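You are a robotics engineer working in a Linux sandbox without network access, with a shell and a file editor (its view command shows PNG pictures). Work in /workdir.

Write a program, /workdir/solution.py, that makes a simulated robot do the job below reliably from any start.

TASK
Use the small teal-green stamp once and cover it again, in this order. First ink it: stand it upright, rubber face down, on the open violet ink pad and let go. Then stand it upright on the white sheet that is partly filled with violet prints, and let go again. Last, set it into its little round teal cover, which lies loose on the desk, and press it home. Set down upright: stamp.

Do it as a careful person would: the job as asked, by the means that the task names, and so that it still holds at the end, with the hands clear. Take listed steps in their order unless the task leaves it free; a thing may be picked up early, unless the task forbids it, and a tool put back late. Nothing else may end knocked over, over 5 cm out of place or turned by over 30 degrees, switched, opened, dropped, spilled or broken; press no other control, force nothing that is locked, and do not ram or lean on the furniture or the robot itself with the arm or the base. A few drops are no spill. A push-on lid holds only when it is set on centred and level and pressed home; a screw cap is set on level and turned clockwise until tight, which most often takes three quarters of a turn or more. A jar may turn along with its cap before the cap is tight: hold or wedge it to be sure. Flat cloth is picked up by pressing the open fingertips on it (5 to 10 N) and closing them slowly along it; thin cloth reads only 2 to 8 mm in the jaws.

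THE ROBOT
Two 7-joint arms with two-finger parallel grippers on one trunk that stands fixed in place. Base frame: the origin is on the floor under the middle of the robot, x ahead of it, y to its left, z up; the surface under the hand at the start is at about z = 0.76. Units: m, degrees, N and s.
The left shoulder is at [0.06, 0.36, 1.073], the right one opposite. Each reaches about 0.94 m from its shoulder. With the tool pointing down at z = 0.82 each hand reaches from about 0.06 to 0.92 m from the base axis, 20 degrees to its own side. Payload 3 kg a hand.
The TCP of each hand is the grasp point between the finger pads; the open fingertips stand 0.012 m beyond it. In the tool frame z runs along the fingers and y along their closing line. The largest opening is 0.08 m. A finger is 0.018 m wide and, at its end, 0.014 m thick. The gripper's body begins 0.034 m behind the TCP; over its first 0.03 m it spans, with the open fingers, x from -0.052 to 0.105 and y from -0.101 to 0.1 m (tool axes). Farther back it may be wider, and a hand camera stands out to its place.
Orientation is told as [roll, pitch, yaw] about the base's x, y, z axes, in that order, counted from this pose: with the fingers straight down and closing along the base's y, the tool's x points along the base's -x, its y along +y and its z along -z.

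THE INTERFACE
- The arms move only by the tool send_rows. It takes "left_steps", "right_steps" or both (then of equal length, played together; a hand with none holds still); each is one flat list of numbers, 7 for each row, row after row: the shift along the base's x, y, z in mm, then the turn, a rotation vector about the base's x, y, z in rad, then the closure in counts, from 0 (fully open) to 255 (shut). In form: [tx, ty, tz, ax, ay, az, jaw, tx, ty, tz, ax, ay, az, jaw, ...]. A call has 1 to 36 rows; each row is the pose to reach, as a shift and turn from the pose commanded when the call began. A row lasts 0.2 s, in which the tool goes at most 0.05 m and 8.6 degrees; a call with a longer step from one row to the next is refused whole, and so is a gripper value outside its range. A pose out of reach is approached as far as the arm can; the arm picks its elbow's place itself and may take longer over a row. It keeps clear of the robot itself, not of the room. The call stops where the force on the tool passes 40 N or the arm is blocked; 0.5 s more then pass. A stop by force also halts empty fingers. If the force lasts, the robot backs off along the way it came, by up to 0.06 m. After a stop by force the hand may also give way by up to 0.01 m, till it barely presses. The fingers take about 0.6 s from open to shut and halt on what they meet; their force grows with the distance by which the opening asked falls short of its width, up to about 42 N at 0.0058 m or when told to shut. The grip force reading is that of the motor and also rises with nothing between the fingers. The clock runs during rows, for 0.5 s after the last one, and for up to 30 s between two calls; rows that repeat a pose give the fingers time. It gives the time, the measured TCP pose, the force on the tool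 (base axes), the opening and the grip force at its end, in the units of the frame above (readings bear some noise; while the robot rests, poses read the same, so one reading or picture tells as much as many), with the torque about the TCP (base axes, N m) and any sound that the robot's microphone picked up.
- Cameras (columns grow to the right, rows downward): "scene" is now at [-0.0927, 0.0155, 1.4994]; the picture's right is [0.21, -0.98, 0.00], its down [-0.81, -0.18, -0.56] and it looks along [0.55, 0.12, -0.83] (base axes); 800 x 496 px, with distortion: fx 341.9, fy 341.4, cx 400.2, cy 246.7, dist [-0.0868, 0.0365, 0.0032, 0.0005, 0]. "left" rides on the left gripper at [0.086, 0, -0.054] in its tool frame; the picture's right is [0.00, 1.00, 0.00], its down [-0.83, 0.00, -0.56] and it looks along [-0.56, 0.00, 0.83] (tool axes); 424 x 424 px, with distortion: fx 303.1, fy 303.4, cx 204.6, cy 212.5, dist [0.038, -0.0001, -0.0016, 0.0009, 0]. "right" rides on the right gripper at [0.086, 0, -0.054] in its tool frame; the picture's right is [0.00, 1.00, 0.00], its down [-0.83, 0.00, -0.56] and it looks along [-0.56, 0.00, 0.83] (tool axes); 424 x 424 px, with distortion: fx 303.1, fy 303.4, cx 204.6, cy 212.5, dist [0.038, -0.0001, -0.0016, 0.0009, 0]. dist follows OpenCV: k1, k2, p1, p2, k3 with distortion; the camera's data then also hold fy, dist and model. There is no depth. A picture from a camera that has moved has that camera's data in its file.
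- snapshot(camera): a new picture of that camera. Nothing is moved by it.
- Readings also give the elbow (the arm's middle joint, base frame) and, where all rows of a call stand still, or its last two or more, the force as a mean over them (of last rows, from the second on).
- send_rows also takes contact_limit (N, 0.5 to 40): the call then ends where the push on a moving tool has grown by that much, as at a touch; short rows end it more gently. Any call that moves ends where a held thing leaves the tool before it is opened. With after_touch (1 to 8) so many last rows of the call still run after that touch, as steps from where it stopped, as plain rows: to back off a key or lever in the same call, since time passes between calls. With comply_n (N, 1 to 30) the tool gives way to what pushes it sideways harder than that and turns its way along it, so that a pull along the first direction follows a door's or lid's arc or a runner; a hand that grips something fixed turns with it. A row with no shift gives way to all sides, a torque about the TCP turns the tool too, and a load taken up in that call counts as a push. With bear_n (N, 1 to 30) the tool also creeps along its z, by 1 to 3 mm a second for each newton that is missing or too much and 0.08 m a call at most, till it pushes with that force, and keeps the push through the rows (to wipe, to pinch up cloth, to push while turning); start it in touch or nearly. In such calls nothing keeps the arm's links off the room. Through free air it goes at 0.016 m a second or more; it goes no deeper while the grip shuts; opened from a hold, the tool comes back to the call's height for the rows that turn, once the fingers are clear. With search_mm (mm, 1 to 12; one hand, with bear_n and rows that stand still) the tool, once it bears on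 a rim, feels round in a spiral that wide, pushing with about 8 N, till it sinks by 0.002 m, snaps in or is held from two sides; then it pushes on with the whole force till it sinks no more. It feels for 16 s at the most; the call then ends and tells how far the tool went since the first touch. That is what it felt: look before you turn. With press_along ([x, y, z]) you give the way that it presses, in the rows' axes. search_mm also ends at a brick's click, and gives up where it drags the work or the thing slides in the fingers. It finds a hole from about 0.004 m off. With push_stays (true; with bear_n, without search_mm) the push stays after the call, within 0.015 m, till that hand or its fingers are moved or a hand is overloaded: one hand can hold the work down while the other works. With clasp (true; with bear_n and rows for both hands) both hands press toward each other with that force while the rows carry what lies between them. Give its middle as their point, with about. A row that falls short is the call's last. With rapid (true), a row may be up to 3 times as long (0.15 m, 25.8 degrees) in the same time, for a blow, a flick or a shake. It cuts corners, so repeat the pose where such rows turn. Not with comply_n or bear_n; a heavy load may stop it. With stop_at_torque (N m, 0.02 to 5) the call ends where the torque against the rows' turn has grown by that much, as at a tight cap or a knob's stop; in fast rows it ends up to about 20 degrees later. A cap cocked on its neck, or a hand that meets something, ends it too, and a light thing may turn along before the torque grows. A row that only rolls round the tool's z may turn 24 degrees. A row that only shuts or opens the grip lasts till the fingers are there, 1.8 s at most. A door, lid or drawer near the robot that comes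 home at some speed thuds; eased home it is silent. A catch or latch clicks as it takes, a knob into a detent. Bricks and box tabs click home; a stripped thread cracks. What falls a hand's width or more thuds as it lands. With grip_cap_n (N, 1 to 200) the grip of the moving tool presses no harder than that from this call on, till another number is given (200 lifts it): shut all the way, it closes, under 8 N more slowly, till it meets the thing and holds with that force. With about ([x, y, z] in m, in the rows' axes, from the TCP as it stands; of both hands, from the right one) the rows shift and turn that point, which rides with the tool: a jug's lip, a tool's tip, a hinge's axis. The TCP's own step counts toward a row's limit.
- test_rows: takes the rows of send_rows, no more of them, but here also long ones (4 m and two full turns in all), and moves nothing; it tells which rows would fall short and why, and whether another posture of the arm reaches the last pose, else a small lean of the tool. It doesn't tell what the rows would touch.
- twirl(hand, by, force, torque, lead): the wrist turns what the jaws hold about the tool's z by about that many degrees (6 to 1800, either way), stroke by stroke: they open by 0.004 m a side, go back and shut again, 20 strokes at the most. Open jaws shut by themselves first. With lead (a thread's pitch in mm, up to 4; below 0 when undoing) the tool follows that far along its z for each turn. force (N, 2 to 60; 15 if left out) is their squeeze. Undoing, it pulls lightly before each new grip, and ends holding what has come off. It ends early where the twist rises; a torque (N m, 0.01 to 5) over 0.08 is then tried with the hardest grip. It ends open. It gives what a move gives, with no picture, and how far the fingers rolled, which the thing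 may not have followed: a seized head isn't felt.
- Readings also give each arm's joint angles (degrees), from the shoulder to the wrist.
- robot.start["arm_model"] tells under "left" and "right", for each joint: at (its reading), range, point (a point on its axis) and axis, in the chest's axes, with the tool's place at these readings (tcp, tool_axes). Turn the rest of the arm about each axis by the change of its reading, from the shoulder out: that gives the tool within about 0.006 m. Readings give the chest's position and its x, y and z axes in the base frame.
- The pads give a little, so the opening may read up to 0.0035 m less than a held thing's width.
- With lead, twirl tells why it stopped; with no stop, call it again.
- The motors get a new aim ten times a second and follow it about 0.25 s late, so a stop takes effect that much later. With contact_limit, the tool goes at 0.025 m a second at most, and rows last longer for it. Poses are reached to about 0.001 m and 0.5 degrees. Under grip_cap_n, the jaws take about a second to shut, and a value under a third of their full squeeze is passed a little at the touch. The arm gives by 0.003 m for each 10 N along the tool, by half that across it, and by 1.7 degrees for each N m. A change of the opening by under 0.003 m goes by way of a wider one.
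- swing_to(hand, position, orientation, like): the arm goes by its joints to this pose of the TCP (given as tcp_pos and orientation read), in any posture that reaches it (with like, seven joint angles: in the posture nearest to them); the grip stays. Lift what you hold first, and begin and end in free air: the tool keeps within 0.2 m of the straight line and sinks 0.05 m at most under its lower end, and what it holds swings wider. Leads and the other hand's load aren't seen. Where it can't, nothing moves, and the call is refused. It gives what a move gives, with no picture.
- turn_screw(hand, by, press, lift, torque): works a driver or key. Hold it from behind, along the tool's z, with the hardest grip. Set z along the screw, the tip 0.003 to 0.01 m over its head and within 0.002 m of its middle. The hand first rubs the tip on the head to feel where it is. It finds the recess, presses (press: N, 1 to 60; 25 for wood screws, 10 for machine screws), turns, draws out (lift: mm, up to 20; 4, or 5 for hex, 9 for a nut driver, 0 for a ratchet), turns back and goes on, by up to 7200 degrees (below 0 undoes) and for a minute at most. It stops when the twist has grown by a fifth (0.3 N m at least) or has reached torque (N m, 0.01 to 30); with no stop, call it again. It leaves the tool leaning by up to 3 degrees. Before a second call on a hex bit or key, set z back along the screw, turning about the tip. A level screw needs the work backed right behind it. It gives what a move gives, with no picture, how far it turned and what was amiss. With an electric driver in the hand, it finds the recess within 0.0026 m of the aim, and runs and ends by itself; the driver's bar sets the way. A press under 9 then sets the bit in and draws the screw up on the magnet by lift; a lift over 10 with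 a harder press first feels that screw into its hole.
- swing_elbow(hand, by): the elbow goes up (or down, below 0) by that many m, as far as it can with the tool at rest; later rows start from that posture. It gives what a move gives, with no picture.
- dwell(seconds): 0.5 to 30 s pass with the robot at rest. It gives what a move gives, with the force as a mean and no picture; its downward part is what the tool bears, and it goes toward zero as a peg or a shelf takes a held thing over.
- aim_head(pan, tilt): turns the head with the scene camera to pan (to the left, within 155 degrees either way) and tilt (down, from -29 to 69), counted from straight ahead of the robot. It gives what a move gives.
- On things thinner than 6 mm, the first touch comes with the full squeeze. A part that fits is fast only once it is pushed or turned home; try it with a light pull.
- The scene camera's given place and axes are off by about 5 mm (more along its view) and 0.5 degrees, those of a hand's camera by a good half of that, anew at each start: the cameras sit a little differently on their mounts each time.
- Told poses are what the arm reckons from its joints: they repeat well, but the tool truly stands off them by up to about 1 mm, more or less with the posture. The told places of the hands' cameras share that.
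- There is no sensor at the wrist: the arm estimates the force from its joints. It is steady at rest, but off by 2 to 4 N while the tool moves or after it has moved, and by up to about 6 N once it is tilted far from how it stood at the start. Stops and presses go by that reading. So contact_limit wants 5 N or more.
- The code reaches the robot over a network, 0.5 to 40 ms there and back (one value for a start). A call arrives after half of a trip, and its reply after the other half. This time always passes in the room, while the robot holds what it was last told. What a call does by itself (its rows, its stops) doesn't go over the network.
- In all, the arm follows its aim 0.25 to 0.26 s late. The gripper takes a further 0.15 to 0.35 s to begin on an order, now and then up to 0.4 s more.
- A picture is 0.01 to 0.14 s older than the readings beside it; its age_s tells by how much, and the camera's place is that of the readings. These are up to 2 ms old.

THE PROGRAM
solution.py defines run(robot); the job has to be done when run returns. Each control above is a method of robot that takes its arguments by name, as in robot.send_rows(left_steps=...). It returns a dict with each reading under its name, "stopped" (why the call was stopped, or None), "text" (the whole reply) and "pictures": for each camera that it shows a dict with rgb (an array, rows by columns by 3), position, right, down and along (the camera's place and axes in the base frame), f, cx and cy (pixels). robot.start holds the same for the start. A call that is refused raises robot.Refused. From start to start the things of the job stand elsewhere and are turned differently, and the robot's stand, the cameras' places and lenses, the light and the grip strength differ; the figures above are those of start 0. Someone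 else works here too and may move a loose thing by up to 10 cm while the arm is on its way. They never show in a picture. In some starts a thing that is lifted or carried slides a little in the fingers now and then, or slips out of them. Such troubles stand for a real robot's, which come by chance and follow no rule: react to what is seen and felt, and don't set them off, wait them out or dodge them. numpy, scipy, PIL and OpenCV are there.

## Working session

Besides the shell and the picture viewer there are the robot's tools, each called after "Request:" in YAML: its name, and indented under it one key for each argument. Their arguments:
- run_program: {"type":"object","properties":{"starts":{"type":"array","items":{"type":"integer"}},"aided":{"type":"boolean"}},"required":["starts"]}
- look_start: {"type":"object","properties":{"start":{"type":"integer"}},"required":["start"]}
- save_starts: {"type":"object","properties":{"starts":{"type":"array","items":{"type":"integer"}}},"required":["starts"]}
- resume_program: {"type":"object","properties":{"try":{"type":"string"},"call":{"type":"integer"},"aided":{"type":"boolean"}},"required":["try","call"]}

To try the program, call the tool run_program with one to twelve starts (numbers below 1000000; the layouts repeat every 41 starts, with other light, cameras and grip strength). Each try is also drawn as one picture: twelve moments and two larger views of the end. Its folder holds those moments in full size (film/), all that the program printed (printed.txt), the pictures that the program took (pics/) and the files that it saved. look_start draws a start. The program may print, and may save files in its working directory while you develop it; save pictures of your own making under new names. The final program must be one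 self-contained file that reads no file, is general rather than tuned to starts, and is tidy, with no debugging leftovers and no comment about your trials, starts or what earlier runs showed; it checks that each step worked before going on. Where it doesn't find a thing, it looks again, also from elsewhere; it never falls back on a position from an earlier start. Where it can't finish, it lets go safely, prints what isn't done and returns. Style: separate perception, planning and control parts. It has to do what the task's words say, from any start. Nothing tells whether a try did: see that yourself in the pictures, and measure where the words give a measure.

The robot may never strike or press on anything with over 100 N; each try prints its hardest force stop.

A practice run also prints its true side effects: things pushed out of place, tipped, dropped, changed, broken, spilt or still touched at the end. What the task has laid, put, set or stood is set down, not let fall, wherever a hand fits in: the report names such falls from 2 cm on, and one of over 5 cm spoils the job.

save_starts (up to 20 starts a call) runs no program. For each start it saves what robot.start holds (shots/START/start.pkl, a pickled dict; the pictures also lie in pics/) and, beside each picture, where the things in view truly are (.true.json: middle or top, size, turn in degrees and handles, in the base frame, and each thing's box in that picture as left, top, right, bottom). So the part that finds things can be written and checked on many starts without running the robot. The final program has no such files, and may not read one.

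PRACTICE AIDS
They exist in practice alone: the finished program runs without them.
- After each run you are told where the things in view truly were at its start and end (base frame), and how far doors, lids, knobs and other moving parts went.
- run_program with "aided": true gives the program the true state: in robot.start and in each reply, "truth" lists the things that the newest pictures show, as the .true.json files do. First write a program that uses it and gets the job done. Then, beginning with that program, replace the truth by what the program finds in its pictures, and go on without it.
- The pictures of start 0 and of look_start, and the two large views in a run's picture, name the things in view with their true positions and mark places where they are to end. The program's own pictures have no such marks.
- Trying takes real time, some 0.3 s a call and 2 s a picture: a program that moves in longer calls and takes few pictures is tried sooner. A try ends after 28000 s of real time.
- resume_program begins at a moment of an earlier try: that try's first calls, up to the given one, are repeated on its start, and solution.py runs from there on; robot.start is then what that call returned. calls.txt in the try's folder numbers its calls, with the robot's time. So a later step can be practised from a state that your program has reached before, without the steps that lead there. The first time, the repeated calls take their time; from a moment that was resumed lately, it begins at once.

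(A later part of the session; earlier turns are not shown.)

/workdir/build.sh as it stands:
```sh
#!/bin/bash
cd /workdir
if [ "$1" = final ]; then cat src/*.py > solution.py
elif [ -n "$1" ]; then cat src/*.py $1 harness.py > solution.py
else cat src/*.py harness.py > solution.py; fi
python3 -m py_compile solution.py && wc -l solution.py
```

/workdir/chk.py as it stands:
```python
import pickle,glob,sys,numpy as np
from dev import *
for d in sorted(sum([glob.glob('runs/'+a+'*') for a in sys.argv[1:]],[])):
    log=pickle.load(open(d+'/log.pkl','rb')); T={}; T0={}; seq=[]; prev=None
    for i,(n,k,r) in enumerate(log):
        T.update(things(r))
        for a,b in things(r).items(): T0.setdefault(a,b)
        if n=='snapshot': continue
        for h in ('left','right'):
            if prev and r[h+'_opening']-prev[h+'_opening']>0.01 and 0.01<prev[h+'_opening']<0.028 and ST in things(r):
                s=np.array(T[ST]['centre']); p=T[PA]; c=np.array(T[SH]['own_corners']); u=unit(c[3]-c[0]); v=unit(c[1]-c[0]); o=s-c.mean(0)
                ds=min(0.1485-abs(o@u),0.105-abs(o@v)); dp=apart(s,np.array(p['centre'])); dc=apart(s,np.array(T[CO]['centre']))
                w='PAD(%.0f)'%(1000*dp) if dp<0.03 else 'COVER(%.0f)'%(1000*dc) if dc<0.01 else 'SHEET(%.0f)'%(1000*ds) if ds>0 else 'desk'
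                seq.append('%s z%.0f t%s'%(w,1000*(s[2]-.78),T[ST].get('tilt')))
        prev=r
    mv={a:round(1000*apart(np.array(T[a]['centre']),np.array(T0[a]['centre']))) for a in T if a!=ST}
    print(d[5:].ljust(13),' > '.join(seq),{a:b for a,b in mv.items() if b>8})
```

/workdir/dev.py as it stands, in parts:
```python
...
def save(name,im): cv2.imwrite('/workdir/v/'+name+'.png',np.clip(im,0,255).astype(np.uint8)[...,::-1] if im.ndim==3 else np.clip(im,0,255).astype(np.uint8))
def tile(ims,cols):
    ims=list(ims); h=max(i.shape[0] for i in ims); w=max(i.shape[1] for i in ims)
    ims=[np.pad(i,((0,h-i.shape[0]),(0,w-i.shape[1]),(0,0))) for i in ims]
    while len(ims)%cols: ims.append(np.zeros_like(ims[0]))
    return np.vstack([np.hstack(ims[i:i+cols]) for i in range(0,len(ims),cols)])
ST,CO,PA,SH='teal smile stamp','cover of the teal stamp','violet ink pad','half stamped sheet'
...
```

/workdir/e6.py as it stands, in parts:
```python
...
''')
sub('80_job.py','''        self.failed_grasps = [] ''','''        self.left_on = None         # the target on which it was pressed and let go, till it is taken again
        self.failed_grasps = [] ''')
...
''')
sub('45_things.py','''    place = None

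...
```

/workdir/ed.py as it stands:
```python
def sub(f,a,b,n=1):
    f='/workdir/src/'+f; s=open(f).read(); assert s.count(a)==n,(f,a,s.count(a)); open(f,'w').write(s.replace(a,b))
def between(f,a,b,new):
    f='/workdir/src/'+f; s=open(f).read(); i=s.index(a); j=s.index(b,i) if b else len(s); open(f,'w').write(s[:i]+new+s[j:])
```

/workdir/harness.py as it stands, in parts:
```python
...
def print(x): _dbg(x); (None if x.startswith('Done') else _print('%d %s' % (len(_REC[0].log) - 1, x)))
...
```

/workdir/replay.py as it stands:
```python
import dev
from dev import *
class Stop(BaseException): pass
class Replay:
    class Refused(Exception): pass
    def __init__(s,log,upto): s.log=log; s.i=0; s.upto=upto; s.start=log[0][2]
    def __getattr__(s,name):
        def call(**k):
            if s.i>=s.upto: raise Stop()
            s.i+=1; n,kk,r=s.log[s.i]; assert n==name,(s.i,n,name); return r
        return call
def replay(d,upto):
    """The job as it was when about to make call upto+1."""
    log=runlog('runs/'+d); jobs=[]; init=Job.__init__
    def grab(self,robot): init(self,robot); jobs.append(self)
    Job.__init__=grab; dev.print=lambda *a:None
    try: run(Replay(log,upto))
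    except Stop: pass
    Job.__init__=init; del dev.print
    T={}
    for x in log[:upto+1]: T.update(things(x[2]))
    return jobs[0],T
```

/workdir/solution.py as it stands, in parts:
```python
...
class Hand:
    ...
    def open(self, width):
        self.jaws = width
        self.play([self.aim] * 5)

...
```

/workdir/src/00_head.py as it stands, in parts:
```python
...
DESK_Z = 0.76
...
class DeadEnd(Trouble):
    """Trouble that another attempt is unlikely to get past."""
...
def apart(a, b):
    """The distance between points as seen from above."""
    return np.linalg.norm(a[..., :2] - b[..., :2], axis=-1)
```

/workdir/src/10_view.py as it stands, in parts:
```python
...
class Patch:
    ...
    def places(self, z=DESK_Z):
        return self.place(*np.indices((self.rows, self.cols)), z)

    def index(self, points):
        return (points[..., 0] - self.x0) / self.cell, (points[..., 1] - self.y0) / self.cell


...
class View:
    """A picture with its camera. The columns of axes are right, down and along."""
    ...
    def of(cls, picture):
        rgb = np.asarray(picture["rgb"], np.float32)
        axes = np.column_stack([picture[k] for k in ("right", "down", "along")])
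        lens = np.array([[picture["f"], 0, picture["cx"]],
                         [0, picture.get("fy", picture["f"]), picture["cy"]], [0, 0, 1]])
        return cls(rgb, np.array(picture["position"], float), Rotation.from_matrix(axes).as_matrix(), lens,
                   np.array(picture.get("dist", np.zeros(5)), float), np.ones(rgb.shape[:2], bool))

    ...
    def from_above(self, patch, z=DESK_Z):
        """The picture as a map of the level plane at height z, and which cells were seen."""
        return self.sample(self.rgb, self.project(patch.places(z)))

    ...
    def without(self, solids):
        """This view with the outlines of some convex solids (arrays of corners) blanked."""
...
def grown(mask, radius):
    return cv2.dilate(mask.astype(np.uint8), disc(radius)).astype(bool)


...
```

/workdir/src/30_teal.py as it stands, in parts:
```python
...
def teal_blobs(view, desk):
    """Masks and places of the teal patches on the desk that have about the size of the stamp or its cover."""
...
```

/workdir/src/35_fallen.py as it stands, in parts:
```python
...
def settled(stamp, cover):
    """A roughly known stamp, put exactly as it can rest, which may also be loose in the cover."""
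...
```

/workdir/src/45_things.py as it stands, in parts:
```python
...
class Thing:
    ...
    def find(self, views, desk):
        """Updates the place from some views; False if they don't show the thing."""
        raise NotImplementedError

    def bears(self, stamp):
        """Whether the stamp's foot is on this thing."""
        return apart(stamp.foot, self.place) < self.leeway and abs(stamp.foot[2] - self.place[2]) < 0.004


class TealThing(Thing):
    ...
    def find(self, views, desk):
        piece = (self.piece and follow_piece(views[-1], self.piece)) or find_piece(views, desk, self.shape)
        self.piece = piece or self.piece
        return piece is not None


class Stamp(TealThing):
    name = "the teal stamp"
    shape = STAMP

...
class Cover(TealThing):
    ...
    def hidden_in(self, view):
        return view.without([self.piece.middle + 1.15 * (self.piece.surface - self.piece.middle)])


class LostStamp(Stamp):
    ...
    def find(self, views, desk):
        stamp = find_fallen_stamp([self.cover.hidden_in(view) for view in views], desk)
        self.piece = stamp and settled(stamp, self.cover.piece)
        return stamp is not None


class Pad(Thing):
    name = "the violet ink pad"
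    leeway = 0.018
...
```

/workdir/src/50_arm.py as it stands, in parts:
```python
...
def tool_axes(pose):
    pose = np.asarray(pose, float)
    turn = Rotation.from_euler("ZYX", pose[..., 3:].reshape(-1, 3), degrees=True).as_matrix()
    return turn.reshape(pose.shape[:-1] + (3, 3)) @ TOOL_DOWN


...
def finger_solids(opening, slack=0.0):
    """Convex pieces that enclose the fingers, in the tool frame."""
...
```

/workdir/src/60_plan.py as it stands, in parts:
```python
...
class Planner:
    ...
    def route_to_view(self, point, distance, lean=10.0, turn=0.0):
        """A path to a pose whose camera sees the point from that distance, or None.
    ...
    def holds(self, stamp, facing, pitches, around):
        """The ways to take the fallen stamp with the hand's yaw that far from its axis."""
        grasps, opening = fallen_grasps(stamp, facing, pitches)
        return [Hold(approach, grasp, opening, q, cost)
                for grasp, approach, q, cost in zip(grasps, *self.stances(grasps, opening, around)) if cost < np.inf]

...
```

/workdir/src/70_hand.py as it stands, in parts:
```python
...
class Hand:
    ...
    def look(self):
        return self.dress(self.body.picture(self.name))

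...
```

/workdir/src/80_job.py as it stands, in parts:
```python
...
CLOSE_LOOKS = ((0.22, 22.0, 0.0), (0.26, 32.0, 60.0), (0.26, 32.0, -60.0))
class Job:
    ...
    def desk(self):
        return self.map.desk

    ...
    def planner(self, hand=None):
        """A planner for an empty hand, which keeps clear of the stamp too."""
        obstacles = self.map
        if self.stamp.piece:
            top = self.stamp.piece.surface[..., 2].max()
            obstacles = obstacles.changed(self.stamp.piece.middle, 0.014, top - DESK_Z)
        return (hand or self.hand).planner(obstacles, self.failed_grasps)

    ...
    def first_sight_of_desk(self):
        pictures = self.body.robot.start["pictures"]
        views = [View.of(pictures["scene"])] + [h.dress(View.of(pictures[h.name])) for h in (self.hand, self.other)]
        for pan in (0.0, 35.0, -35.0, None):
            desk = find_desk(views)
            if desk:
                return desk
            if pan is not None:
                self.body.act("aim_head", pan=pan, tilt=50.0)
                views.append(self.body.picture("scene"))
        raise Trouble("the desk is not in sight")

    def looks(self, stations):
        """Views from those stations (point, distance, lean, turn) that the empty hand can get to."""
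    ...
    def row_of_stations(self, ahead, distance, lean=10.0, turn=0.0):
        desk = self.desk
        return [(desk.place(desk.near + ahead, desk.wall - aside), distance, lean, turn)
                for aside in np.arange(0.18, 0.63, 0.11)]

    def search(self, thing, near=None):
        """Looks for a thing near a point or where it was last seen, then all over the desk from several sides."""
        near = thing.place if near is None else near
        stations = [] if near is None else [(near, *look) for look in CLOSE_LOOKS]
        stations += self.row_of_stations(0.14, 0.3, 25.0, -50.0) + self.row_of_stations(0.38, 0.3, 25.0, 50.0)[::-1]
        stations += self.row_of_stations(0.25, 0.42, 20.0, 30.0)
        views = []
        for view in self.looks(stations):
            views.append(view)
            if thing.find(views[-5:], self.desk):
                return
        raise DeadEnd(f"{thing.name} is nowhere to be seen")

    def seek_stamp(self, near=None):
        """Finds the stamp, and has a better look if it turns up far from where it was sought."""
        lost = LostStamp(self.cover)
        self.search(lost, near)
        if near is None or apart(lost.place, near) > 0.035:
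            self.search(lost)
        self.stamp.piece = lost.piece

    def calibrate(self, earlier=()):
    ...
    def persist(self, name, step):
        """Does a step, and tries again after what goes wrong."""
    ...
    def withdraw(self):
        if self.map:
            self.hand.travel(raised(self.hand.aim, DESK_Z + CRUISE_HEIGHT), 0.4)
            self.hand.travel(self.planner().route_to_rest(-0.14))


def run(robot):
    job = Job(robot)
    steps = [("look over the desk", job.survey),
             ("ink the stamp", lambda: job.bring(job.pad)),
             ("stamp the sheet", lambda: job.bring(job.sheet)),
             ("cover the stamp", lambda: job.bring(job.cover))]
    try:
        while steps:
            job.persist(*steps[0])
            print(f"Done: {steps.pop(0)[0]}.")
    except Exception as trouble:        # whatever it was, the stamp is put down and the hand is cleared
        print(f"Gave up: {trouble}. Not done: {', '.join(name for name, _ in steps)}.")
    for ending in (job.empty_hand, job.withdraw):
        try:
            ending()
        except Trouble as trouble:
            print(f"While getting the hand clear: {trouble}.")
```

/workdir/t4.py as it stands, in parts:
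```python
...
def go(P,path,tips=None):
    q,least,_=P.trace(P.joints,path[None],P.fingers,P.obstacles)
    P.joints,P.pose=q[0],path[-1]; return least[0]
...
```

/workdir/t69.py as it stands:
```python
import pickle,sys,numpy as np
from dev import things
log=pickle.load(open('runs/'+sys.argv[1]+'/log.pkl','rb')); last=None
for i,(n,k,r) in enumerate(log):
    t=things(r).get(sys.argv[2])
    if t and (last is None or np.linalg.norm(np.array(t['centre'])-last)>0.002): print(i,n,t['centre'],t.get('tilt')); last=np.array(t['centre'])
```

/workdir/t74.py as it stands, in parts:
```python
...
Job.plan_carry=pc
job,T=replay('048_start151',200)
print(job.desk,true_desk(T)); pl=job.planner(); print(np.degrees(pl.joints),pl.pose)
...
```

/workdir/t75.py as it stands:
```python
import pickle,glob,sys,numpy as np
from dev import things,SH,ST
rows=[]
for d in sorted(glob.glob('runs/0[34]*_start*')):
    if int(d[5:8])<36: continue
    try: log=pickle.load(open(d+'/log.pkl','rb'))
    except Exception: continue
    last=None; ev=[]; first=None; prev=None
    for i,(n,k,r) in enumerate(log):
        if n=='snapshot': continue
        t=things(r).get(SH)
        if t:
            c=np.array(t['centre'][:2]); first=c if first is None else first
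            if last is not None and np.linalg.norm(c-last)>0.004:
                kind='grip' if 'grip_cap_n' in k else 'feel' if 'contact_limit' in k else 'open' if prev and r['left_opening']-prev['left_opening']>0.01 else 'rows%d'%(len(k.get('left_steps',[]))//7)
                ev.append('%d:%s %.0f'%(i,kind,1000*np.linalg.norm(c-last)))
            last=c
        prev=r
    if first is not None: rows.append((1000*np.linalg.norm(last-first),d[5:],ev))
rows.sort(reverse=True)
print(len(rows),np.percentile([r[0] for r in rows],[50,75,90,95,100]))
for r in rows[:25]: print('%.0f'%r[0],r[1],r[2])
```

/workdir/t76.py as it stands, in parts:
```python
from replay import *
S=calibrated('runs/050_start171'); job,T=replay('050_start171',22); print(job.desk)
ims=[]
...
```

View /workdir/v/a.png

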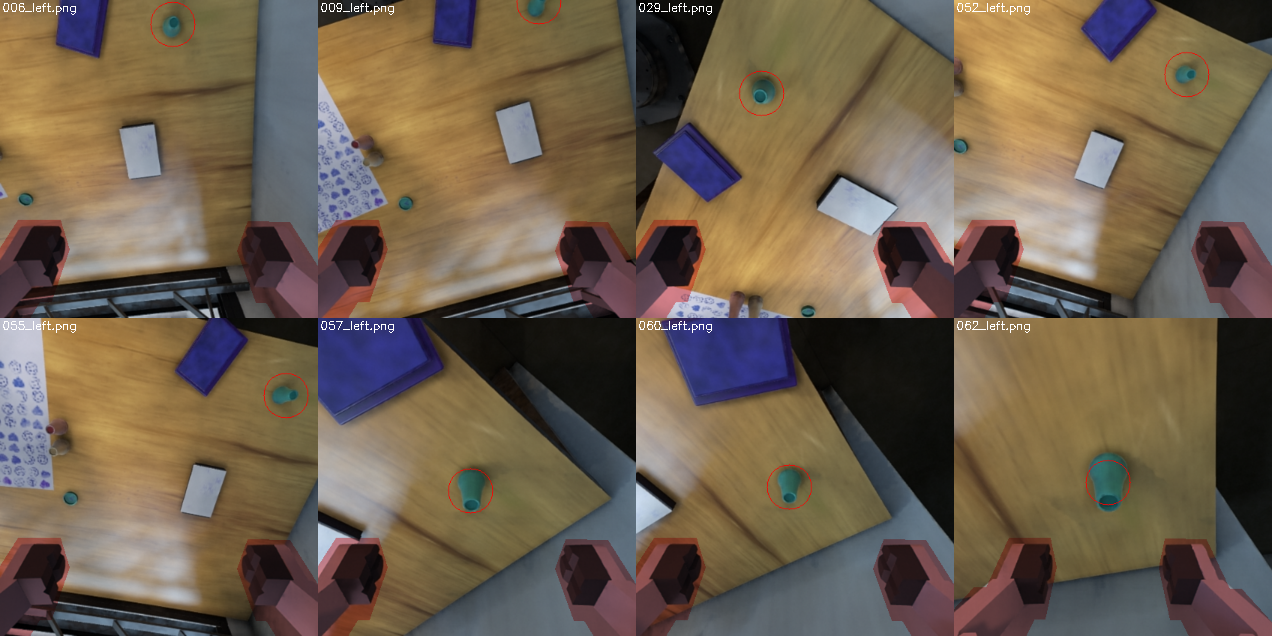

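```bash
cd /workdir && python3 - <<'EOF'
from ed import *
sub('45_things.py','''        raise NotImplementedError

''','''        raise NotImplementedError

    def glimpses(self, view, desk):
        """Places in a view that are worth a closer look for it."""
        return []

''')
sub('45_things.py','''        self.piece = piece or self.piece
        return piece is not None

''','''        self.piece = piece or self.piece
        return piece is not None

    def glimpses(self, view, desk):
        return [place for _, place in teal_blobs(view, desk)]

''')
sub('45_things.py','''        self.piece = stamp and settled(stamp, self.cover.piece)
        return stamp is not None
''','''        self.piece = stamp and settled(stamp, self.cover.piece)
        return stamp is not None

    def glimpses(self, view, desk):
        return super().glimpses(self.cover.hidden_in(view), desk)
''')
sub('80_job.py','''        """Looks for a thing near a point or where it was last seen, then all over the desk from several sides."""
        near = thing.place if near is None else near
        stations = [] if near is None else [(near, *look) for look in CLOSE_LOOKS]
        stations += self.row_of_stations(0.14, 0.3, 25.0, -50.0) + self.row_of_stations(0.38, 0.3, 25.0, 50.0)[::-1]
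        stations += self.row_of_stations(0.25, 0.42, 20.0, 30.0)
        views = []
        for view in self.looks(stations):
            views.append(view)
            if thing.find(views[-5:], self.desk):
                return
        raise DeadEnd(f"{thing.name} is nowhere to be seen")
''','''        """Looks for a thing near a point or where it was last seen, then all over the desk from several sides.

        Whatever is glimpsed on the way gets a close look.
        """
        spots = [spot for spot in (near, thing.place) if spot is not None][:1]
        stations = [(spot, *look) for spot in spots for look in CLOSE_LOOKS]
        stations += self.row_of_stations(0.14, 0.3, 25.0, -50.0) + self.row_of_stations(0.38, 0.3, 25.0, 50.0)[::-1]
        stations += self.row_of_stations(0.25, 0.42, 20.0, 30.0)
        views = []
        while stations:
            for view in self.looks([stations.pop(0)]):
                views.append(view)
                if thing.find(views[-5:], self.desk):
                    return
                for glimpse in thing.glimpses(view, self.desk):
                    if all(apart(glimpse, spot) > 0.05 for spot in spots):
                        spots.append(glimpse)
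                        stations[:0] = [(glimpse, *look) for look in CLOSE_LOOKS]
        raise DeadEnd(f"{thing.name} is nowhere to be seen")
''')
EOF
cat > t77.py <<'EOF'
from replay import *
from t4 import go
ims=[]
for d in sys.argv[1:] if 0 else ['050_start171','050_start167','048_start151','050_start166']:
    job,T=replay(d,22); h=job.hand; desk=job.desk; P=job.planner(); patch=job.map.patch
    st=job.row_of_stations(0.14, 0.3, 25.0, -50.0) + job.row_of_stations(0.38, 0.3, 25.0, 50.0)[::-1]+job.row_of_stations(0.25, 0.42, 20.0, 30.0)
    v0=View.of(job.body.robot.start['pictures']['left']); count=np.zeros((patch.rows,patch.cols)); ok=''
    for s in st:
        r=P.route_to_view(*s); ok+='-' if r is None else '+'
        if r is None: continue
        go(P,r); tcp,tool=r[-1,:3],tool_axes(r[-1])
        v=replace(v0,position=tcp+tool@h.camera_place,axes=tool@h.camera_axes).without([tcp+c@tool.T for c in finger_solids(0.05)])
        count+=~grown(~v.from_above(patch,DESK_Z+0.01)[1],3)
    print(d,ok); im=np.zeros(count.shape+(3,)); im[count==0]=(255,0,0); im[count==1]=(255,255,0); im[count>=2]=(0,160,0); im[~desk.holds(patch.places())]=0
    for n in (ST,CO,PA,SH):
        r,c=patch.index(np.array(T[n]['centre'])); cv2.circle(im,(int(c),int(r)),3,(255,255,255),1)
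    ims.append(im[::-1,::-1])
save('a',cv2.resize(tile(ims,2),None,fx=1.5,fy=1.5,interpolation=cv2.INTER_NEAREST))
EOF
sed -i '1i import sys' t77.py; python3 t77.py
```

```text
050_start171 +++++++++++++++
050_start167 +++++++++++++++
048_start151 +++++++++++++++
050_start166 +++++++++++++++
```

View /workdir/v/a.png

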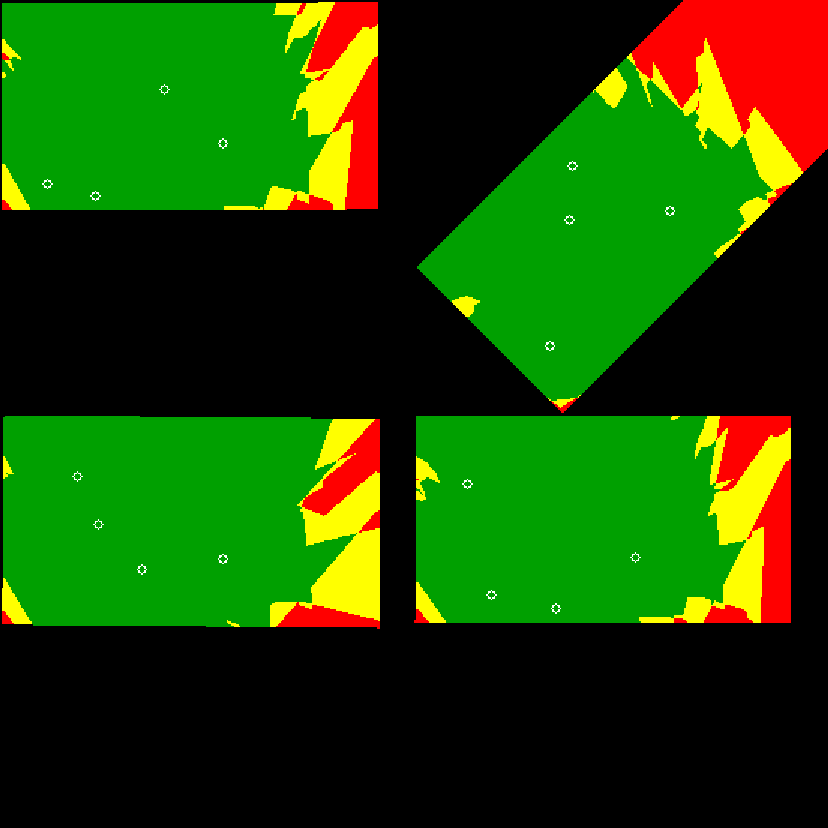

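```bash
cd /workdir && ./build.sh
```

```text
2074 solution.py
```

Request:
run_program:
  starts: [171,172,173,174,175,176,177,178,179,180,181,182]
  aided: true

```text
start 171: the program ran to its end; ended at 159 s after 86 calls; force stops 0; side effects: none; picture: runs/051_start171/film.png
truly, at the start (base frame, m): teal smile stamp middle [0.516, 0.324, 0.78], turned -50.0 degrees; violet ink pad middle [0.486, 0.199, 0.766], turned -113.0 degrees; half stamped sheet middle [0.623, -0.141, 0.76], its own corners [[0.463, -0.055, 0.76], [0.489, -0.264, 0.76], [0.784, -0.227, 0.76], [0.758, -0.019, 0.761]], 100% lying open; cover of the teal stamp middle [0.767, 0.014, 0.763], turned 80.0 degrees; lid of the violet ink pad middle [0.7, 0.25, 0.766], turned -90.0 degrees; pink wink stamp middle [0.638, -0.015, 0.782], turned -50.0 degrees; cream heart stamp middle [0.671, -0.009, 0.782], turned -100.0 degrees; cover of the pink stamp middle [0.638, -0.015, 0.763], turned -50.0 degrees; cover of the cream stamp middle [0.671, -0.009, 0.763], turned -100.0 degrees
truly, at the end (base frame, m): teal smile stamp middle [0.767, 0.014, 0.782], turned -81.0 degrees; violet ink pad middle [0.486, 0.199, 0.766], turned -113.0 degrees; half stamped sheet middle [0.621, -0.14, 0.76], its own corners [[0.461, -0.053, 0.76], [0.486, -0.261, 0.76], [0.781, -0.227, 0.76], [0.756, -0.018, 0.761]], 100% lying open; cover of the teal stamp middle [0.767, 0.014, 0.763], turned 80.0 degrees; lid of the red ink pad middle [0.54, -0.68, 0.77], turned -86.0 degrees; red ink pad middle [0.54, -0.678, 0.766], turned -86.0 degrees; lid of the violet ink pad middle [0.7, 0.25, 0.766], turned -90.0 degrees
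86 calls, pictures 28, cpu 19

start 172: the program ran to its end; ended at 154 s after 79 calls; force stops 0; side effects: none; picture: runs/051_start172/film.png
truly, at the start (base frame, m): teal smile stamp middle [0.57, 0.293, 0.78], turned -10.0 degrees; violet ink pad middle [0.513, 0.052, 0.766], turned 28.0 degrees; half stamped sheet middle [0.623, -0.141, 0.76], its own corners [[0.463, -0.055, 0.76], [0.489, -0.264, 0.76], [0.784, -0.227, 0.76], [0.758, -0.019, 0.761]], 100% lying open; cover of the teal stamp middle [0.829, 0.278, 0.763], turned 172.0 degrees; lid of the violet ink pad middle [0.7, 0.25, 0.766], turned -90.0 degrees; pink wink stamp middle [0.638, -0.015, 0.782], turned -50.0 degrees; cover of the pink stamp middle [0.638, -0.015, 0.763], turned -50.0 degrees; cream heart stamp middle [0.671, -0.009, 0.782], turned -100.0 degrees
truly, at the end (base frame, m): teal smile stamp middle [0.829, 0.278, 0.782], turned 19.0 degrees; violet ink pad middle [0.513, 0.052, 0.766], turned 28.0 degrees; half stamped sheet middle [0.622, -0.14, 0.76], its own corners [[0.462, -0.053, 0.76], [0.486, -0.262, 0.76], [0.781, -0.228, 0.76], [0.757, -0.019, 0.761]], 100% lying open; cover of the teal stamp middle [0.829, 0.278, 0.763], turned 172.0 degrees; lid of the red ink pad middle [0.54, -0.68, 0.77], turned -86.0 degrees; red ink pad middle [0.54, -0.678, 0.766], turned -86.0 degrees; lid of the violet ink pad middle [0.7, 0.25, 0.766], turned -90.0 degrees
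79 calls, pictures 24, cpu 19

start 173: the program ran to its end; ended at 162 s after 86 calls; force stops 0; side effects: none; picture: runs/051_start173/film.png
truly, at the start (base frame, m): teal smile stamp middle [0.719, 0.168, 0.78], turned -99.0 degrees; violet ink pad middle [0.609, 0.058, 0.766], turned -158.0 degrees; half stamped sheet middle [0.723, -0.141, 0.76], its own corners [[0.563, -0.055, 0.76], [0.589, -0.264, 0.76], [0.884, -0.227, 0.76], [0.858, -0.019, 0.761]], 100% lying open; cover of the teal stamp middle [0.893, 0.134, 0.763], turned -135.0 degrees; lid of the violet ink pad middle [0.8, 0.25, 0.766], turned -90.0 degrees; pink wink stamp middle [0.738, -0.015, 0.782], turned -50.0 degrees; cover of the pink stamp middle [0.738, -0.015, 0.763], turned -50.0 degrees; cream heart stamp middle [0.771, -0.009, 0.782], turned -100.0 degrees; cover of the cream stamp middle [0.771, -0.009, 0.763], turned -100.0 degrees
truly, at the end (base frame, m): teal smile stamp middle [0.895, 0.134, 0.782], turned -134.0 degrees; violet ink pad middle [0.61, 0.057, 0.766], turned -158.0 degrees; half stamped sheet middle [0.71, -0.134, 0.76], its own corners [[0.559, -0.032, 0.76], [0.564, -0.242, 0.76], [0.861, -0.235, 0.76], [0.856, -0.025, 0.761]], 100% lying open; cover of the teal stamp middle [0.895, 0.134, 0.763], turned -134.0 degrees; lid of the red ink pad middle [0.64, -0.68, 0.77], turned -86.0 degrees; red ink pad middle [0.64, -0.678, 0.766], turned -86.0 degrees
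23 Trying to ink the stamp: the stamp is not where it was.
86 calls, pictures 27, cpu 22

start 174: the program ran to its end; ended at 186 s after 93 calls; force stops 0; side effects: none; picture: runs/051_start174/film.png
truly, at the start (base frame, m): teal smile stamp middle [0.788, 0.086, 0.78], turned 163.0 degrees; violet ink pad middle [0.694, 0.05, 0.766], turned 99.0 degrees; half stamped sheet middle [0.623, -0.191, 0.76], its own corners [[0.463, -0.105, 0.76], [0.489, -0.314, 0.76], [0.784, -0.277, 0.76], [0.758, -0.069, 0.761]], 100% lying open; cover of the teal stamp middle [0.862, 0.072, 0.763], turned 97.0 degrees; pink wink stamp middle [0.638, -0.065, 0.782], turned -50.0 degrees; cream heart stamp middle [0.671, -0.059, 0.782], turned -100.0 degrees; cover of the pink stamp middle [0.638, -0.065, 0.763], turned -50.0 degrees; cover of the cream stamp middle [0.671, -0.059, 0.763], turned -100.0 degrees; lid of the violet ink pad middle [0.7, 0.2, 0.766], turned -90.0 degrees
truly, at the end (base frame, m): teal smile stamp middle [0.863, 0.072, 0.782], turned 107.0 degrees; violet ink pad middle [0.695, 0.049, 0.766], turned 99.0 degrees; half stamped sheet middle [0.601, -0.189, 0.76], its own corners [[0.447, -0.093, 0.76], [0.458, -0.303, 0.76], [0.755, -0.286, 0.76], [0.743, -0.076, 0.761]], 100% lying open; cover of the teal stamp middle [0.863, 0.072, 0.763], turned 97.0 degrees; lid of the red ink pad middle [0.54, -0.73, 0.77], turned -86.0 degrees; red ink pad middle [0.54, -0.728, 0.766], turned -86.0 degrees; lid of the violet ink pad middle [0.7, 0.2, 0.766], turned -90.0 degrees
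64 Trying to cover the stamp: the left arm was stopped in row 20 (left hand): the held thing left the tool; the commanded pose is now the measured one.
93 calls, pictures 28, cpu 27

start 175: the program ran to its end; ended at 165 s after 90 calls; force stops 0; side effects: none; picture: runs/051_start175/film.png
truly, at the start (base frame, m): teal smile stamp middle [0.612, 0.335, 0.78], turned 21.0 degrees; violet ink pad middle [0.574, 0.009, 0.766], turned 118.0 degrees; half stamped sheet middle [0.673, -0.191, 0.76], its own corners [[0.513, -0.105, 0.76], [0.539, -0.314, 0.76], [0.834, -0.277, 0.76], [0.808, -0.069, 0.761]], 100% lying open; cover of the teal stamp middle [0.825, 0.033, 0.763], turned 26.0 degrees; pink wink stamp middle [0.688, -0.065, 0.782], turned -50.0 degrees; cream heart stamp middle [0.721, -0.059, 0.782], turned -100.0 degrees; cover of the pink stamp middle [0.688, -0.065, 0.763], turned -50.0 degrees; cover of the cream stamp middle [0.721, -0.059, 0.763], turned -100.0 degrees; lid of the violet ink pad middle [0.75, 0.2, 0.766], turned -90.0 degrees
truly, at the end (base frame, m): teal smile stamp middle [0.826, 0.033, 0.782], turned -16.0 degrees; violet ink pad middle [0.575, 0.009, 0.766], turned 118.0 degrees; half stamped sheet middle [0.673, -0.191, 0.76], its own corners [[0.513, -0.105, 0.76], [0.538, -0.313, 0.76], [0.833, -0.278, 0.76], [0.808, -0.069, 0.761]], 100% lying open; cover of the teal stamp middle [0.826, 0.033, 0.763], turned 26.0 degrees; lid of the red ink pad middle [0.59, -0.73, 0.77], turned -86.0 degrees; red ink pad middle [0.59, -0.728, 0.766], turned -86.0 degrees
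23 Trying to ink the stamp: the stamp is not where it was.
90 calls, pictures 29, cpu 22

start 176: the program ran to its end; ended at 170 s after 86 calls; force stops 0; side effects: none; picture: runs/051_start176/film.png
truly, at the start (base frame, m): teal smile stamp middle [0.595, 0.288, 0.78], turned 89.0 degrees; violet ink pad middle [0.703, 0.156, 0.766], turned 85.0 degrees; half stamped sheet middle [0.623, -0.141, 0.76], its own corners [[0.463, -0.055, 0.76], [0.489, -0.264, 0.76], [0.784, -0.227, 0.76], [0.758, -0.019, 0.761]], 100% lying open; cover of the teal stamp middle [0.56, 0.228, 0.763], turned -86.0 degrees; pink wink stamp middle [0.638, -0.015, 0.782], turned -50.0 degrees; cream heart stamp middle [0.671, -0.009, 0.782], turned -100.0 degrees; cover of the pink stamp middle [0.638, -0.015, 0.763], turned -50.0 degrees; cover of the cream stamp middle [0.671, -0.009, 0.763], turned -100.0 degrees
truly, at the end (base frame, m): teal smile stamp middle [0.561, 0.228, 0.782], turned 50.0 degrees; violet ink pad middle [0.703, 0.155, 0.766], turned 85.0 degrees; half stamped sheet middle [0.622, -0.141, 0.76], its own corners [[0.463, -0.053, 0.76], [0.487, -0.262, 0.76], [0.782, -0.228, 0.76], [0.758, -0.019, 0.761]], 100% lying open; cover of the teal stamp middle [0.561, 0.228, 0.763], turned -86.0 degrees; lid of the red ink pad middle [0.54, -0.68, 0.77], turned -86.0 degrees; red ink pad middle [0.54, -0.678, 0.766], turned -86.0 degrees; lid of the violet ink pad middle [0.7, 0.25, 0.766], turned -90.0 degrees
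24 Trying to ink the stamp: the stamp is not where it was.
86 calls, pictures 27, cpu 24

start 177: the program ran to its end; ended at 153 s after 79 calls; force stops 0; side effects: none; picture: runs/051_start177/film.png
truly, at the start (base frame, m): teal smile stamp middle [0.552, 0.303, 0.78], turned 54.0 degrees; violet ink pad middle [0.532, 0.035, 0.766], turned 75.0 degrees; half stamped sheet middle [0.623, -0.141, 0.76], its own corners [[0.463, -0.055, 0.76], [0.489, -0.264, 0.76], [0.784, -0.227, 0.76], [0.758, -0.019, 0.761]], 100% lying open; cover of the teal stamp middle [0.879, 0.15, 0.763], turned 162.0 degrees; pink wink stamp middle [0.638, -0.015, 0.782], turned -50.0 degrees; cream heart stamp middle [0.671, -0.009, 0.782], turned -100.0 degrees; cover of the pink stamp middle [0.638, -0.015, 0.763], turned -50.0 degrees; cover of the cream stamp middle [0.671, -0.009, 0.763], turned -100.0 degrees; lid of the violet ink pad middle [0.7, 0.25, 0.766], turned -90.0 degrees
truly, at the end (base frame, m): teal smile stamp middle [0.88, 0.15, 0.782], turned 10.0 degrees; violet ink pad middle [0.533, 0.035, 0.766], turned 75.0 degrees; half stamped sheet middle [0.623, -0.141, 0.76], its own corners [[0.463, -0.056, 0.76], [0.489, -0.264, 0.76], [0.784, -0.227, 0.76], [0.758, -0.019, 0.761]], 100% lying open; cover of the teal stamp middle [0.88, 0.15, 0.763], turned 162.0 degrees; lid of the red ink pad middle [0.54, -0.68, 0.77], turned -86.0 degrees; red ink pad middle [0.54, -0.678, 0.766], turned -86.0 degrees; lid of the violet ink pad middle [0.7, 0.25, 0.766], turned -90.0 degrees
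79 calls, pictures 24, cpu 18

start 178: the program ran to its end; ended at 225 s after 119 calls; force stops 0; side effects: none; picture: runs/051_start178/film.png
truly, at the start (base frame, m): teal smile stamp middle [0.66, 0.29, 0.78], turned -26.0 degrees; violet ink pad middle [0.546, 0.146, 0.766], turned -133.0 degrees; half stamped sheet middle [0.673, -0.141, 0.76], its own corners [[0.513, -0.055, 0.76], [0.539, -0.264, 0.76], [0.834, -0.227, 0.76], [0.808, -0.019, 0.761]], 100% lying open; cover of the teal stamp middle [0.889, 0.222, 0.763], turned -163.0 degrees; pink wink stamp middle [0.688, -0.015, 0.782], turned -50.0 degrees; cover of the pink stamp middle [0.688, -0.015, 0.763], turned -50.0 degrees; cream heart stamp middle [0.721, -0.009, 0.782], turned -100.0 degrees; lid of the violet ink pad middle [0.75, 0.25, 0.766], turned -90.0 degrees; cover of the cream stamp middle [0.721, -0.009, 0.763], turned -100.0 degrees
truly, at the end (base frame, m): teal smile stamp middle [0.889, 0.222, 0.782], turned -29.0 degrees; violet ink pad middle [0.556, 0.08, 0.766], turned -132.0 degrees; half stamped sheet middle [0.672, -0.14, 0.76], its own corners [[0.511, -0.055, 0.76], [0.539, -0.264, 0.76], [0.833, -0.224, 0.76], [0.805, -0.016, 0.761]], 100% lying open; cover of the teal stamp middle [0.889, 0.222, 0.763], turned -163.0 degrees; lid of the red ink pad middle [0.59, -0.68, 0.77], turned -86.0 degrees; red ink pad middle [0.59, -0.678, 0.766], turned -86.0 degrees
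29 Trying to ink the stamp: the left arm was stopped in row 14 (left hand): the held thing left the tool; the commanded pose is now the measured one.
87 Trying to cover the stamp: the left arm was stopped in row 9 (left hand): the held thing left the tool; the commanded pose is now the measured one.
119 calls, pictures 37, cpu 24

start 179: the program ran to its end; ended at 149 s after 78 calls; force stops 0; side effects: none; picture: runs/051_start179/film.png
truly, at the start (base frame, m): teal smile stamp middle [0.835, 0.232, 0.78], turned 11.0 degrees; violet ink pad middle [0.522, 0.245, 0.766], turned 168.0 degrees; half stamped sheet middle [0.673, -0.091, 0.76], its own corners [[0.513, -0.005, 0.76], [0.539, -0.214, 0.76], [0.834, -0.177, 0.76], [0.808, 0.031, 0.761]], 100% lying open; cover of the teal stamp middle [0.576, 0.06, 0.763], turned 33.0 degrees; lid of the violet ink pad middle [0.75, 0.3, 0.766], turned -90.0 degrees; pink wink stamp middle [0.688, 0.035, 0.782], turned -50.0 degrees; cream heart stamp middle [0.721, 0.041, 0.782], turned -100.0 degrees; cover of the pink stamp middle [0.688, 0.035, 0.763], turned -50.0 degrees; cover of the cream stamp middle [0.721, 0.041, 0.763], turned -100.0 degrees
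truly, at the end (base frame, m): teal smile stamp middle [0.577, 0.06, 0.782], turned 9.0 degrees; violet ink pad middle [0.523, 0.245, 0.766], turned 168.0 degrees; half stamped sheet middle [0.677, -0.11, 0.76], its own corners [[0.507, -0.045, 0.76], [0.56, -0.249, 0.76], [0.847, -0.174, 0.76], [0.795, 0.029, 0.761]], 100% lying open; cover of the teal stamp middle [0.577, 0.06, 0.763], turned 33.0 degrees; lid of the red ink pad middle [0.59, -0.63, 0.77], turned -86.0 degrees; red ink pad middle [0.59, -0.628, 0.766], turned -86.0 degrees; lid of the green ink pad middle [0.585, -0.75, 0.77], turned -93.0 degrees
78 calls, pictures 24, cpu 19

start 180: the program ran to its end; ended at 225 s after 118 calls; force stops 0; side effects: none; picture: runs/051_start180/film.png
truly, at the start (base frame, m): teal smile stamp middle [0.813, 0.143, 0.78], turned 16.0 degrees; violet ink pad middle [0.57, 0.291, 0.766], turned -37.0 degrees; half stamped sheet middle [0.623, -0.141, 0.76], its own corners [[0.463, -0.055, 0.76], [0.489, -0.264, 0.76], [0.784, -0.227, 0.76], [0.758, -0.019, 0.761]], 100% lying open; cover of the teal stamp middle [0.82, -0.071, 0.763], turned 112.0 degrees; pink wink stamp middle [0.638, -0.015, 0.782], turned -50.0 degrees; cover of the pink stamp middle [0.638, -0.015, 0.763], turned -50.0 degrees; cream heart stamp middle [0.671, -0.009, 0.782], turned -100.0 degrees; cover of the cream stamp middle [0.671, -0.009, 0.763], turned -100.0 degrees; lid of the violet ink pad middle [0.7, 0.25, 0.766], turned -90.0 degrees
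truly, at the end (base frame, m): teal smile stamp middle [0.82, -0.071, 0.782], turned -57.0 degrees; violet ink pad middle [0.571, 0.291, 0.766], turned -37.0 degrees; half stamped sheet middle [0.624, -0.14, 0.76], its own corners [[0.458, -0.065, 0.76], [0.498, -0.271, 0.76], [0.789, -0.215, 0.76], [0.749, -0.009, 0.761]], 100% lying open; cover of the teal stamp middle [0.82, -0.071, 0.763], turned 112.0 degrees; lid of the red ink pad middle [0.54, -0.68, 0.77], turned -86.0 degrees; red ink pad middle [0.54, -0.678, 0.766], turned -86.0 degrees; lid of the violet ink pad middle [0.7, 0.25, 0.766], turned -90.0 degrees
65 Trying to cover the stamp: the left arm was stopped in row 11 (left hand): the held thing left the tool; the commanded pose is now the measured one.
84 Trying to cover the stamp: the left arm was stopped in row 20 (left hand): the held thing left the tool; the commanded pose is now the measured one.
118 calls, pictures 37, cpu 25

start 181: the program ran to its end; ended at 180 s after 97 calls; force stops 0; side effects: none; picture: runs/051_start181/film.png
truly, at the start (base frame, m): teal smile stamp middle [0.591, 0.332, 0.78], turned -90.0 degrees; violet ink pad middle [0.489, 0.193, 0.766], turned 52.0 degrees; half stamped sheet middle [0.623, -0.141, 0.76], its own corners [[0.463, -0.055, 0.76], [0.489, -0.264, 0.76], [0.784, -0.227, 0.76], [0.758, -0.019, 0.761]], 100% lying open; cover of the teal stamp middle [0.59, 0.173, 0.763], turned -72.0 degrees; pink wink stamp middle [0.638, -0.015, 0.782], turned -50.0 degrees; cream heart stamp middle [0.671, -0.009, 0.782], turned -100.0 degrees; cover of the pink stamp middle [0.638, -0.015, 0.763], turned -50.0 degrees; cover of the cream stamp middle [0.671, -0.009, 0.763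], turned -100.0 degrees; lid of the violet ink pad middle [0.7, 0.25, 0.766], turned -90.0 degrees
truly, at the end (base frame, m): teal smile stamp middle [0.591, 0.173, 0.782], turned -120.0 degrees; violet ink pad middle [0.49, 0.193, 0.766], turned 52.0 degrees; half stamped sheet middle [0.627, -0.143, 0.76], its own corners [[0.462, -0.066, 0.76], [0.499, -0.272, 0.76], [0.791, -0.221, 0.76], [0.755, -0.014, 0.761]], 100% lying open; cover of the teal stamp middle [0.591, 0.173, 0.763], turned -72.0 degrees; lid of the red ink pad middle [0.54, -0.68, 0.77], turned -86.0 degrees; red ink pad middle [0.54, -0.678, 0.766], turned -86.0 degrees; lid of the violet ink pad middle [0.7, 0.25, 0.766], turned -90.0 degrees
29 Trying to ink the stamp: the left arm was stopped in row 7 (left hand): the held thing left the tool; the commanded pose is now the measured one.
97 calls, pictures 30, cpu 21

start 182: the program ran to its end; ended at 262 s after 126 calls; force stops 0; side effects: none; picture: runs/051_start182/film.png
truly, at the start (base frame, m): teal smile stamp middle [0.757, 0.329, 0.78], turned -55.0 degrees; violet ink pad middle [0.564, 0.219, 0.766], turned 122.0 degrees; half stamped sheet middle [0.623, -0.141, 0.76], its own corners [[0.463, -0.055, 0.76], [0.489, -0.264, 0.76], [0.784, -0.227, 0.76], [0.758, -0.019, 0.761]], 100% lying open; cover of the teal stamp middle [0.856, 0.078, 0.763], turned -153.0 degrees; pink wink stamp middle [0.638, -0.015, 0.782], turned -50.0 degrees; cream heart stamp middle [0.671, -0.009, 0.782], turned -100.0 degrees; cover of the pink stamp middle [0.638, -0.015, 0.763], turned -50.0 degrees; cover of the cream stamp middle [0.671, -0.009, 0.763], turned -100.0 degrees; lid of the violet ink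 pad middle [0.7, 0.25, 0.766], turned -90.0 degrees
truly, at the end (base frame, m): teal smile stamp middle [0.856, 0.078, 0.782], turned 92.0 degrees; violet ink pad middle [0.564, 0.219, 0.766], turned 122.0 degrees; half stamped sheet middle [0.621, -0.139, 0.76], its own corners [[0.462, -0.051, 0.76], [0.485, -0.26, 0.76], [0.78, -0.227, 0.76], [0.757, -0.019, 0.761]], 100% lying open; cover of the teal stamp middle [0.856, 0.078, 0.763], turned -153.0 degrees; lid of the red ink pad middle [0.54, -0.68, 0.77], turned -86.0 degrees; red ink pad middle [0.54, -0.678, 0.766], turned -86.0 degrees; lid of the violet ink pad middle [0.7, 0.25, 0.766], turned -90.0 degrees
48 Trying to stamp the sheet: the left arm was stopped in row 13 (left hand): the held thing left the tool; the commanded pose is now the measured one.
77 Trying to stamp the sheet: the left arm was stopped in row 14 (left hand): the held thing left the tool; the commanded pose is now the measured one.
126 calls, pictures 37, cpu 26
```

```bash
cd /workdir && python3 chk.py 051; python3 t69.py 051_start178 'violet ink pad'; sed -i "s/runs\/0\[34\]\*_start\*/runs\/0[345]*_start*/" t75.py; python3 t75.py; sed -n 6,22p runs/051_start178/debug.txt | cut -c1-140
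```

```text
051_start171  PAD(2) z12 t0 > SHEET(70) z0 t0 > COVER(0) z2 t0 {}
051_start172  PAD(2) z12 t0 > SHEET(73) z0 t0 > COVER(0) z2 t0 {}
051_start173  PAD(1) z12 t0 > SHEET(81) z0 t0 > COVER(0) z2 t0 {'half stamped sheet': 15}
051_start174  PAD(0) z12 t0 > SHEET(91) z0 t0 > COVER(0) z2 t0 {'half stamped sheet': 22}
051_start175  PAD(3) z12 t0 > SHEET(71) z0 t0 > COVER(0) z2 t0 {}
051_start176  PAD(2) z12 t0 > SHEET(72) z0 t0 > COVER(0) z2 t0 {}
051_start177  PAD(1) z12 t0 > SHEET(69) z0 t0 > COVER(0) z2 t0 {}
051_start178  PAD(1) z12 t0 > SHEET(73) z0 t0 > COVER(0) z2 t0 {'violet ink pad': 67}
051_start179  PAD(2) z12 t0 > SHEET(71) z0 t0 > COVER(0) z2 t0 {'half stamped sheet': 19}
051_start180  PAD(1) z12 t0 > SHEET(67) z0 t0 > COVER(0) z2 t0 {}
051_start181  PAD(3) z12 t0 > SHEET(67) z0 t0 > COVER(0) z2 t0 {}
051_start182  PAD(3) z12 t0 > desk z0 t0 > SHEET(75) z0 t0 > COVER(0) z2 t0 {}
0 start [0.546, 0.146, 0.766] 0
29 send_rows [0.556, 0.079, 0.766] 0
99 [ 2.236  5.05  11.763 17.426 43.966]
44 046_start60 ['54:open 15', '68:grip 29']
23 041_start128 ['59:rows3 12', '60:rows1 11']
22 051_start174 ['53:rows1 12', '54:open 10']
20 036_start91 ['52:rows3 11', '53:rows1 9']
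19 051_start179 ['54:rows1 19']
17 043_start143 ['52:rows3 11', '53:rows1 7']
16 050_start161 ['55:rows3 12', '56:rows1 4']
15 051_start173 ['61:rows1 11', '62:open 4']
13 036_start92 ['54:rows1 9', '55:open 4']
12 048_start151 ['52:rows3 6', '70:rows20 7']
12 041_start131 ['53:rows3 4', '80:rows20 9']
11 036_start86 ['54:open 9']
11 048_start158 ['65:rows20 11']
9 050_start170 ['59:rows3 8']
8 042_start131 ['53:rows3 4', '110:grip 4']
8 036_start84 ['53:rows3 7']
8 036_start90 ['53:rows3 7']
7 050_start164 ['65:rows20 5']
7 036_start83 ['52:rows3 7']
7 048_start155 ['54:rows1 5']
6 036_start87 ['52:rows3 6']
6 043_start136 ['52:rows3 6']
6 040_start115 ['64:rows1 6']
5 045_start207 []
5 050_start162 ['60:rows3 7']
Done: look over the desk.
   21 plan_carry left pitch 0>0 yaw -45>-45 z 0.821 cost 22
   23 find stamp True [659.9 289.4 760. ] tilt 0 sup 0.95 err [-0.1 -0.6 -0.4] true tilt 0
   26 find stamp True [659.9 289.6 760. ] tilt 0 sup 0.86 err [-0.1 -0.4 -0.4] true tilt 0
   [29 send_rows] stopped in row 14 (left hand): the held thing left the tool; the commanded pose is now the
Trying to ink the stamp: the left arm was stopped in row 14 (left hand): the held thing left the tool; the commanded pose is now the measure
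   34 find lost False
   36 find lost True [620.4 237.6 760. ] tilt 0 level 0 err [ 0.4 -1.4 -0.4] true tilt 0
   38 find lost False
   40 find lost True [620.2 237.4 760. ] tilt 0 level 0 err [ 0.2 -1.6 -0.4] true tilt 0
   40 plan_carry left pitch 0>0 yaw 60>60 z 0.821 cost 9
   42 find stamp True [620.6 237.5 760. ] tilt 0 sup 1.00 err [ 0.6 -1.5 -0.4] true tilt 0
   45 find stamp True [620.4 237.2 760. ] tilt 0 sup 1.00 err [ 0.4 -1.8 -0.4] true tilt 0
   49 look_holding foot [ 0.  0. 29.] axis [-0.3  0.2] sup 1.00 open 19.3 z 32.5 tilt 0.7 err [-0.8 -1.5  0.1] true tilt 0
   49 find pad True [556.  76. 772.]
   52 look_holding foot [ 0.1 -0.  29. ] axis [-0.4  0.3] sup 1.00 open 19.3 z 31.9 tilt 0.8 err [-0.5 -1.7 -0.4] true tilt 0
   52 find pad True [554.  78. 772.]
```

```bash
cd /workdir && python3 - <<'EOF'
from ed import *
sub('80_job.py','''    for ending in (job.empty_hand, job.withdraw):
        try:
            ending()
        except Trouble as trouble:
            print(f"While getting the hand clear: {trouble}.")
''','''    try:
        job.persist("put the stamp down", job.empty_hand)
        job.withdraw()
    except Trouble as trouble:
        print(f"The hand is not back at its rest: {trouble}.")
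''')
EOF
./build.sh final; awk 'length>120{print FILENAME": "FNR}' solution.py; python3 - <<'EOF'
import ast,re,collections
s=open('solution.py').read(); t=ast.parse(s)
words=collections.Counter(re.findall(r'[A-Za-z_]\w*',s))
names=set()
for n in ast.walk(t):
    if isinstance(n,(ast.FunctionDef,ast.ClassDef)): names.add(n.name)
    if isinstance(n,ast.Name) and isinstance(n.ctx,ast.Store): names.add(n.id)
    if isinstance(n,ast.Attribute) and isinstance(n.ctx,ast.Store): names.add(n.attr)
    if isinstance(n,ast.alias): names.add(n.asname or n.name)
print('used once:',[n for n in names if words[n]<2])
for f in ast.walk(t):
    if isinstance(f,ast.FunctionDef):
        st={n.id for n in ast.walk(f) if isinstance(n,ast.Name) and isinstance(n.ctx,ast.Store)}|{a.arg for a in f.args.args}
        ld={n.id for n in ast.walk(f) if isinstance(n,ast.Name) and isinstance(n.ctx,ast.Load)}
        u=st-ld-{'_','self','cls'}
        if u: print(f.name,u)
EOF
grep -n -i "open(\|truth\|pickle\|debug\|start [0-9]\|trial\|earlier run" solution.py; cp solution.py final_v3.py; rm -rf src_bak8; cp -r src src_bak8
```

```text
2017 solution.py
used once: []
teal_blobs {'count'}
find {'views', 'desk'}
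glimpses {'desk', 'view'}
1592:    def open(self, width):
1807:            hand.open(hold.opening)
1922:        self.hand.open(max(GRASP_OPENING, self.hand.reading("opening") + 0.014))
```

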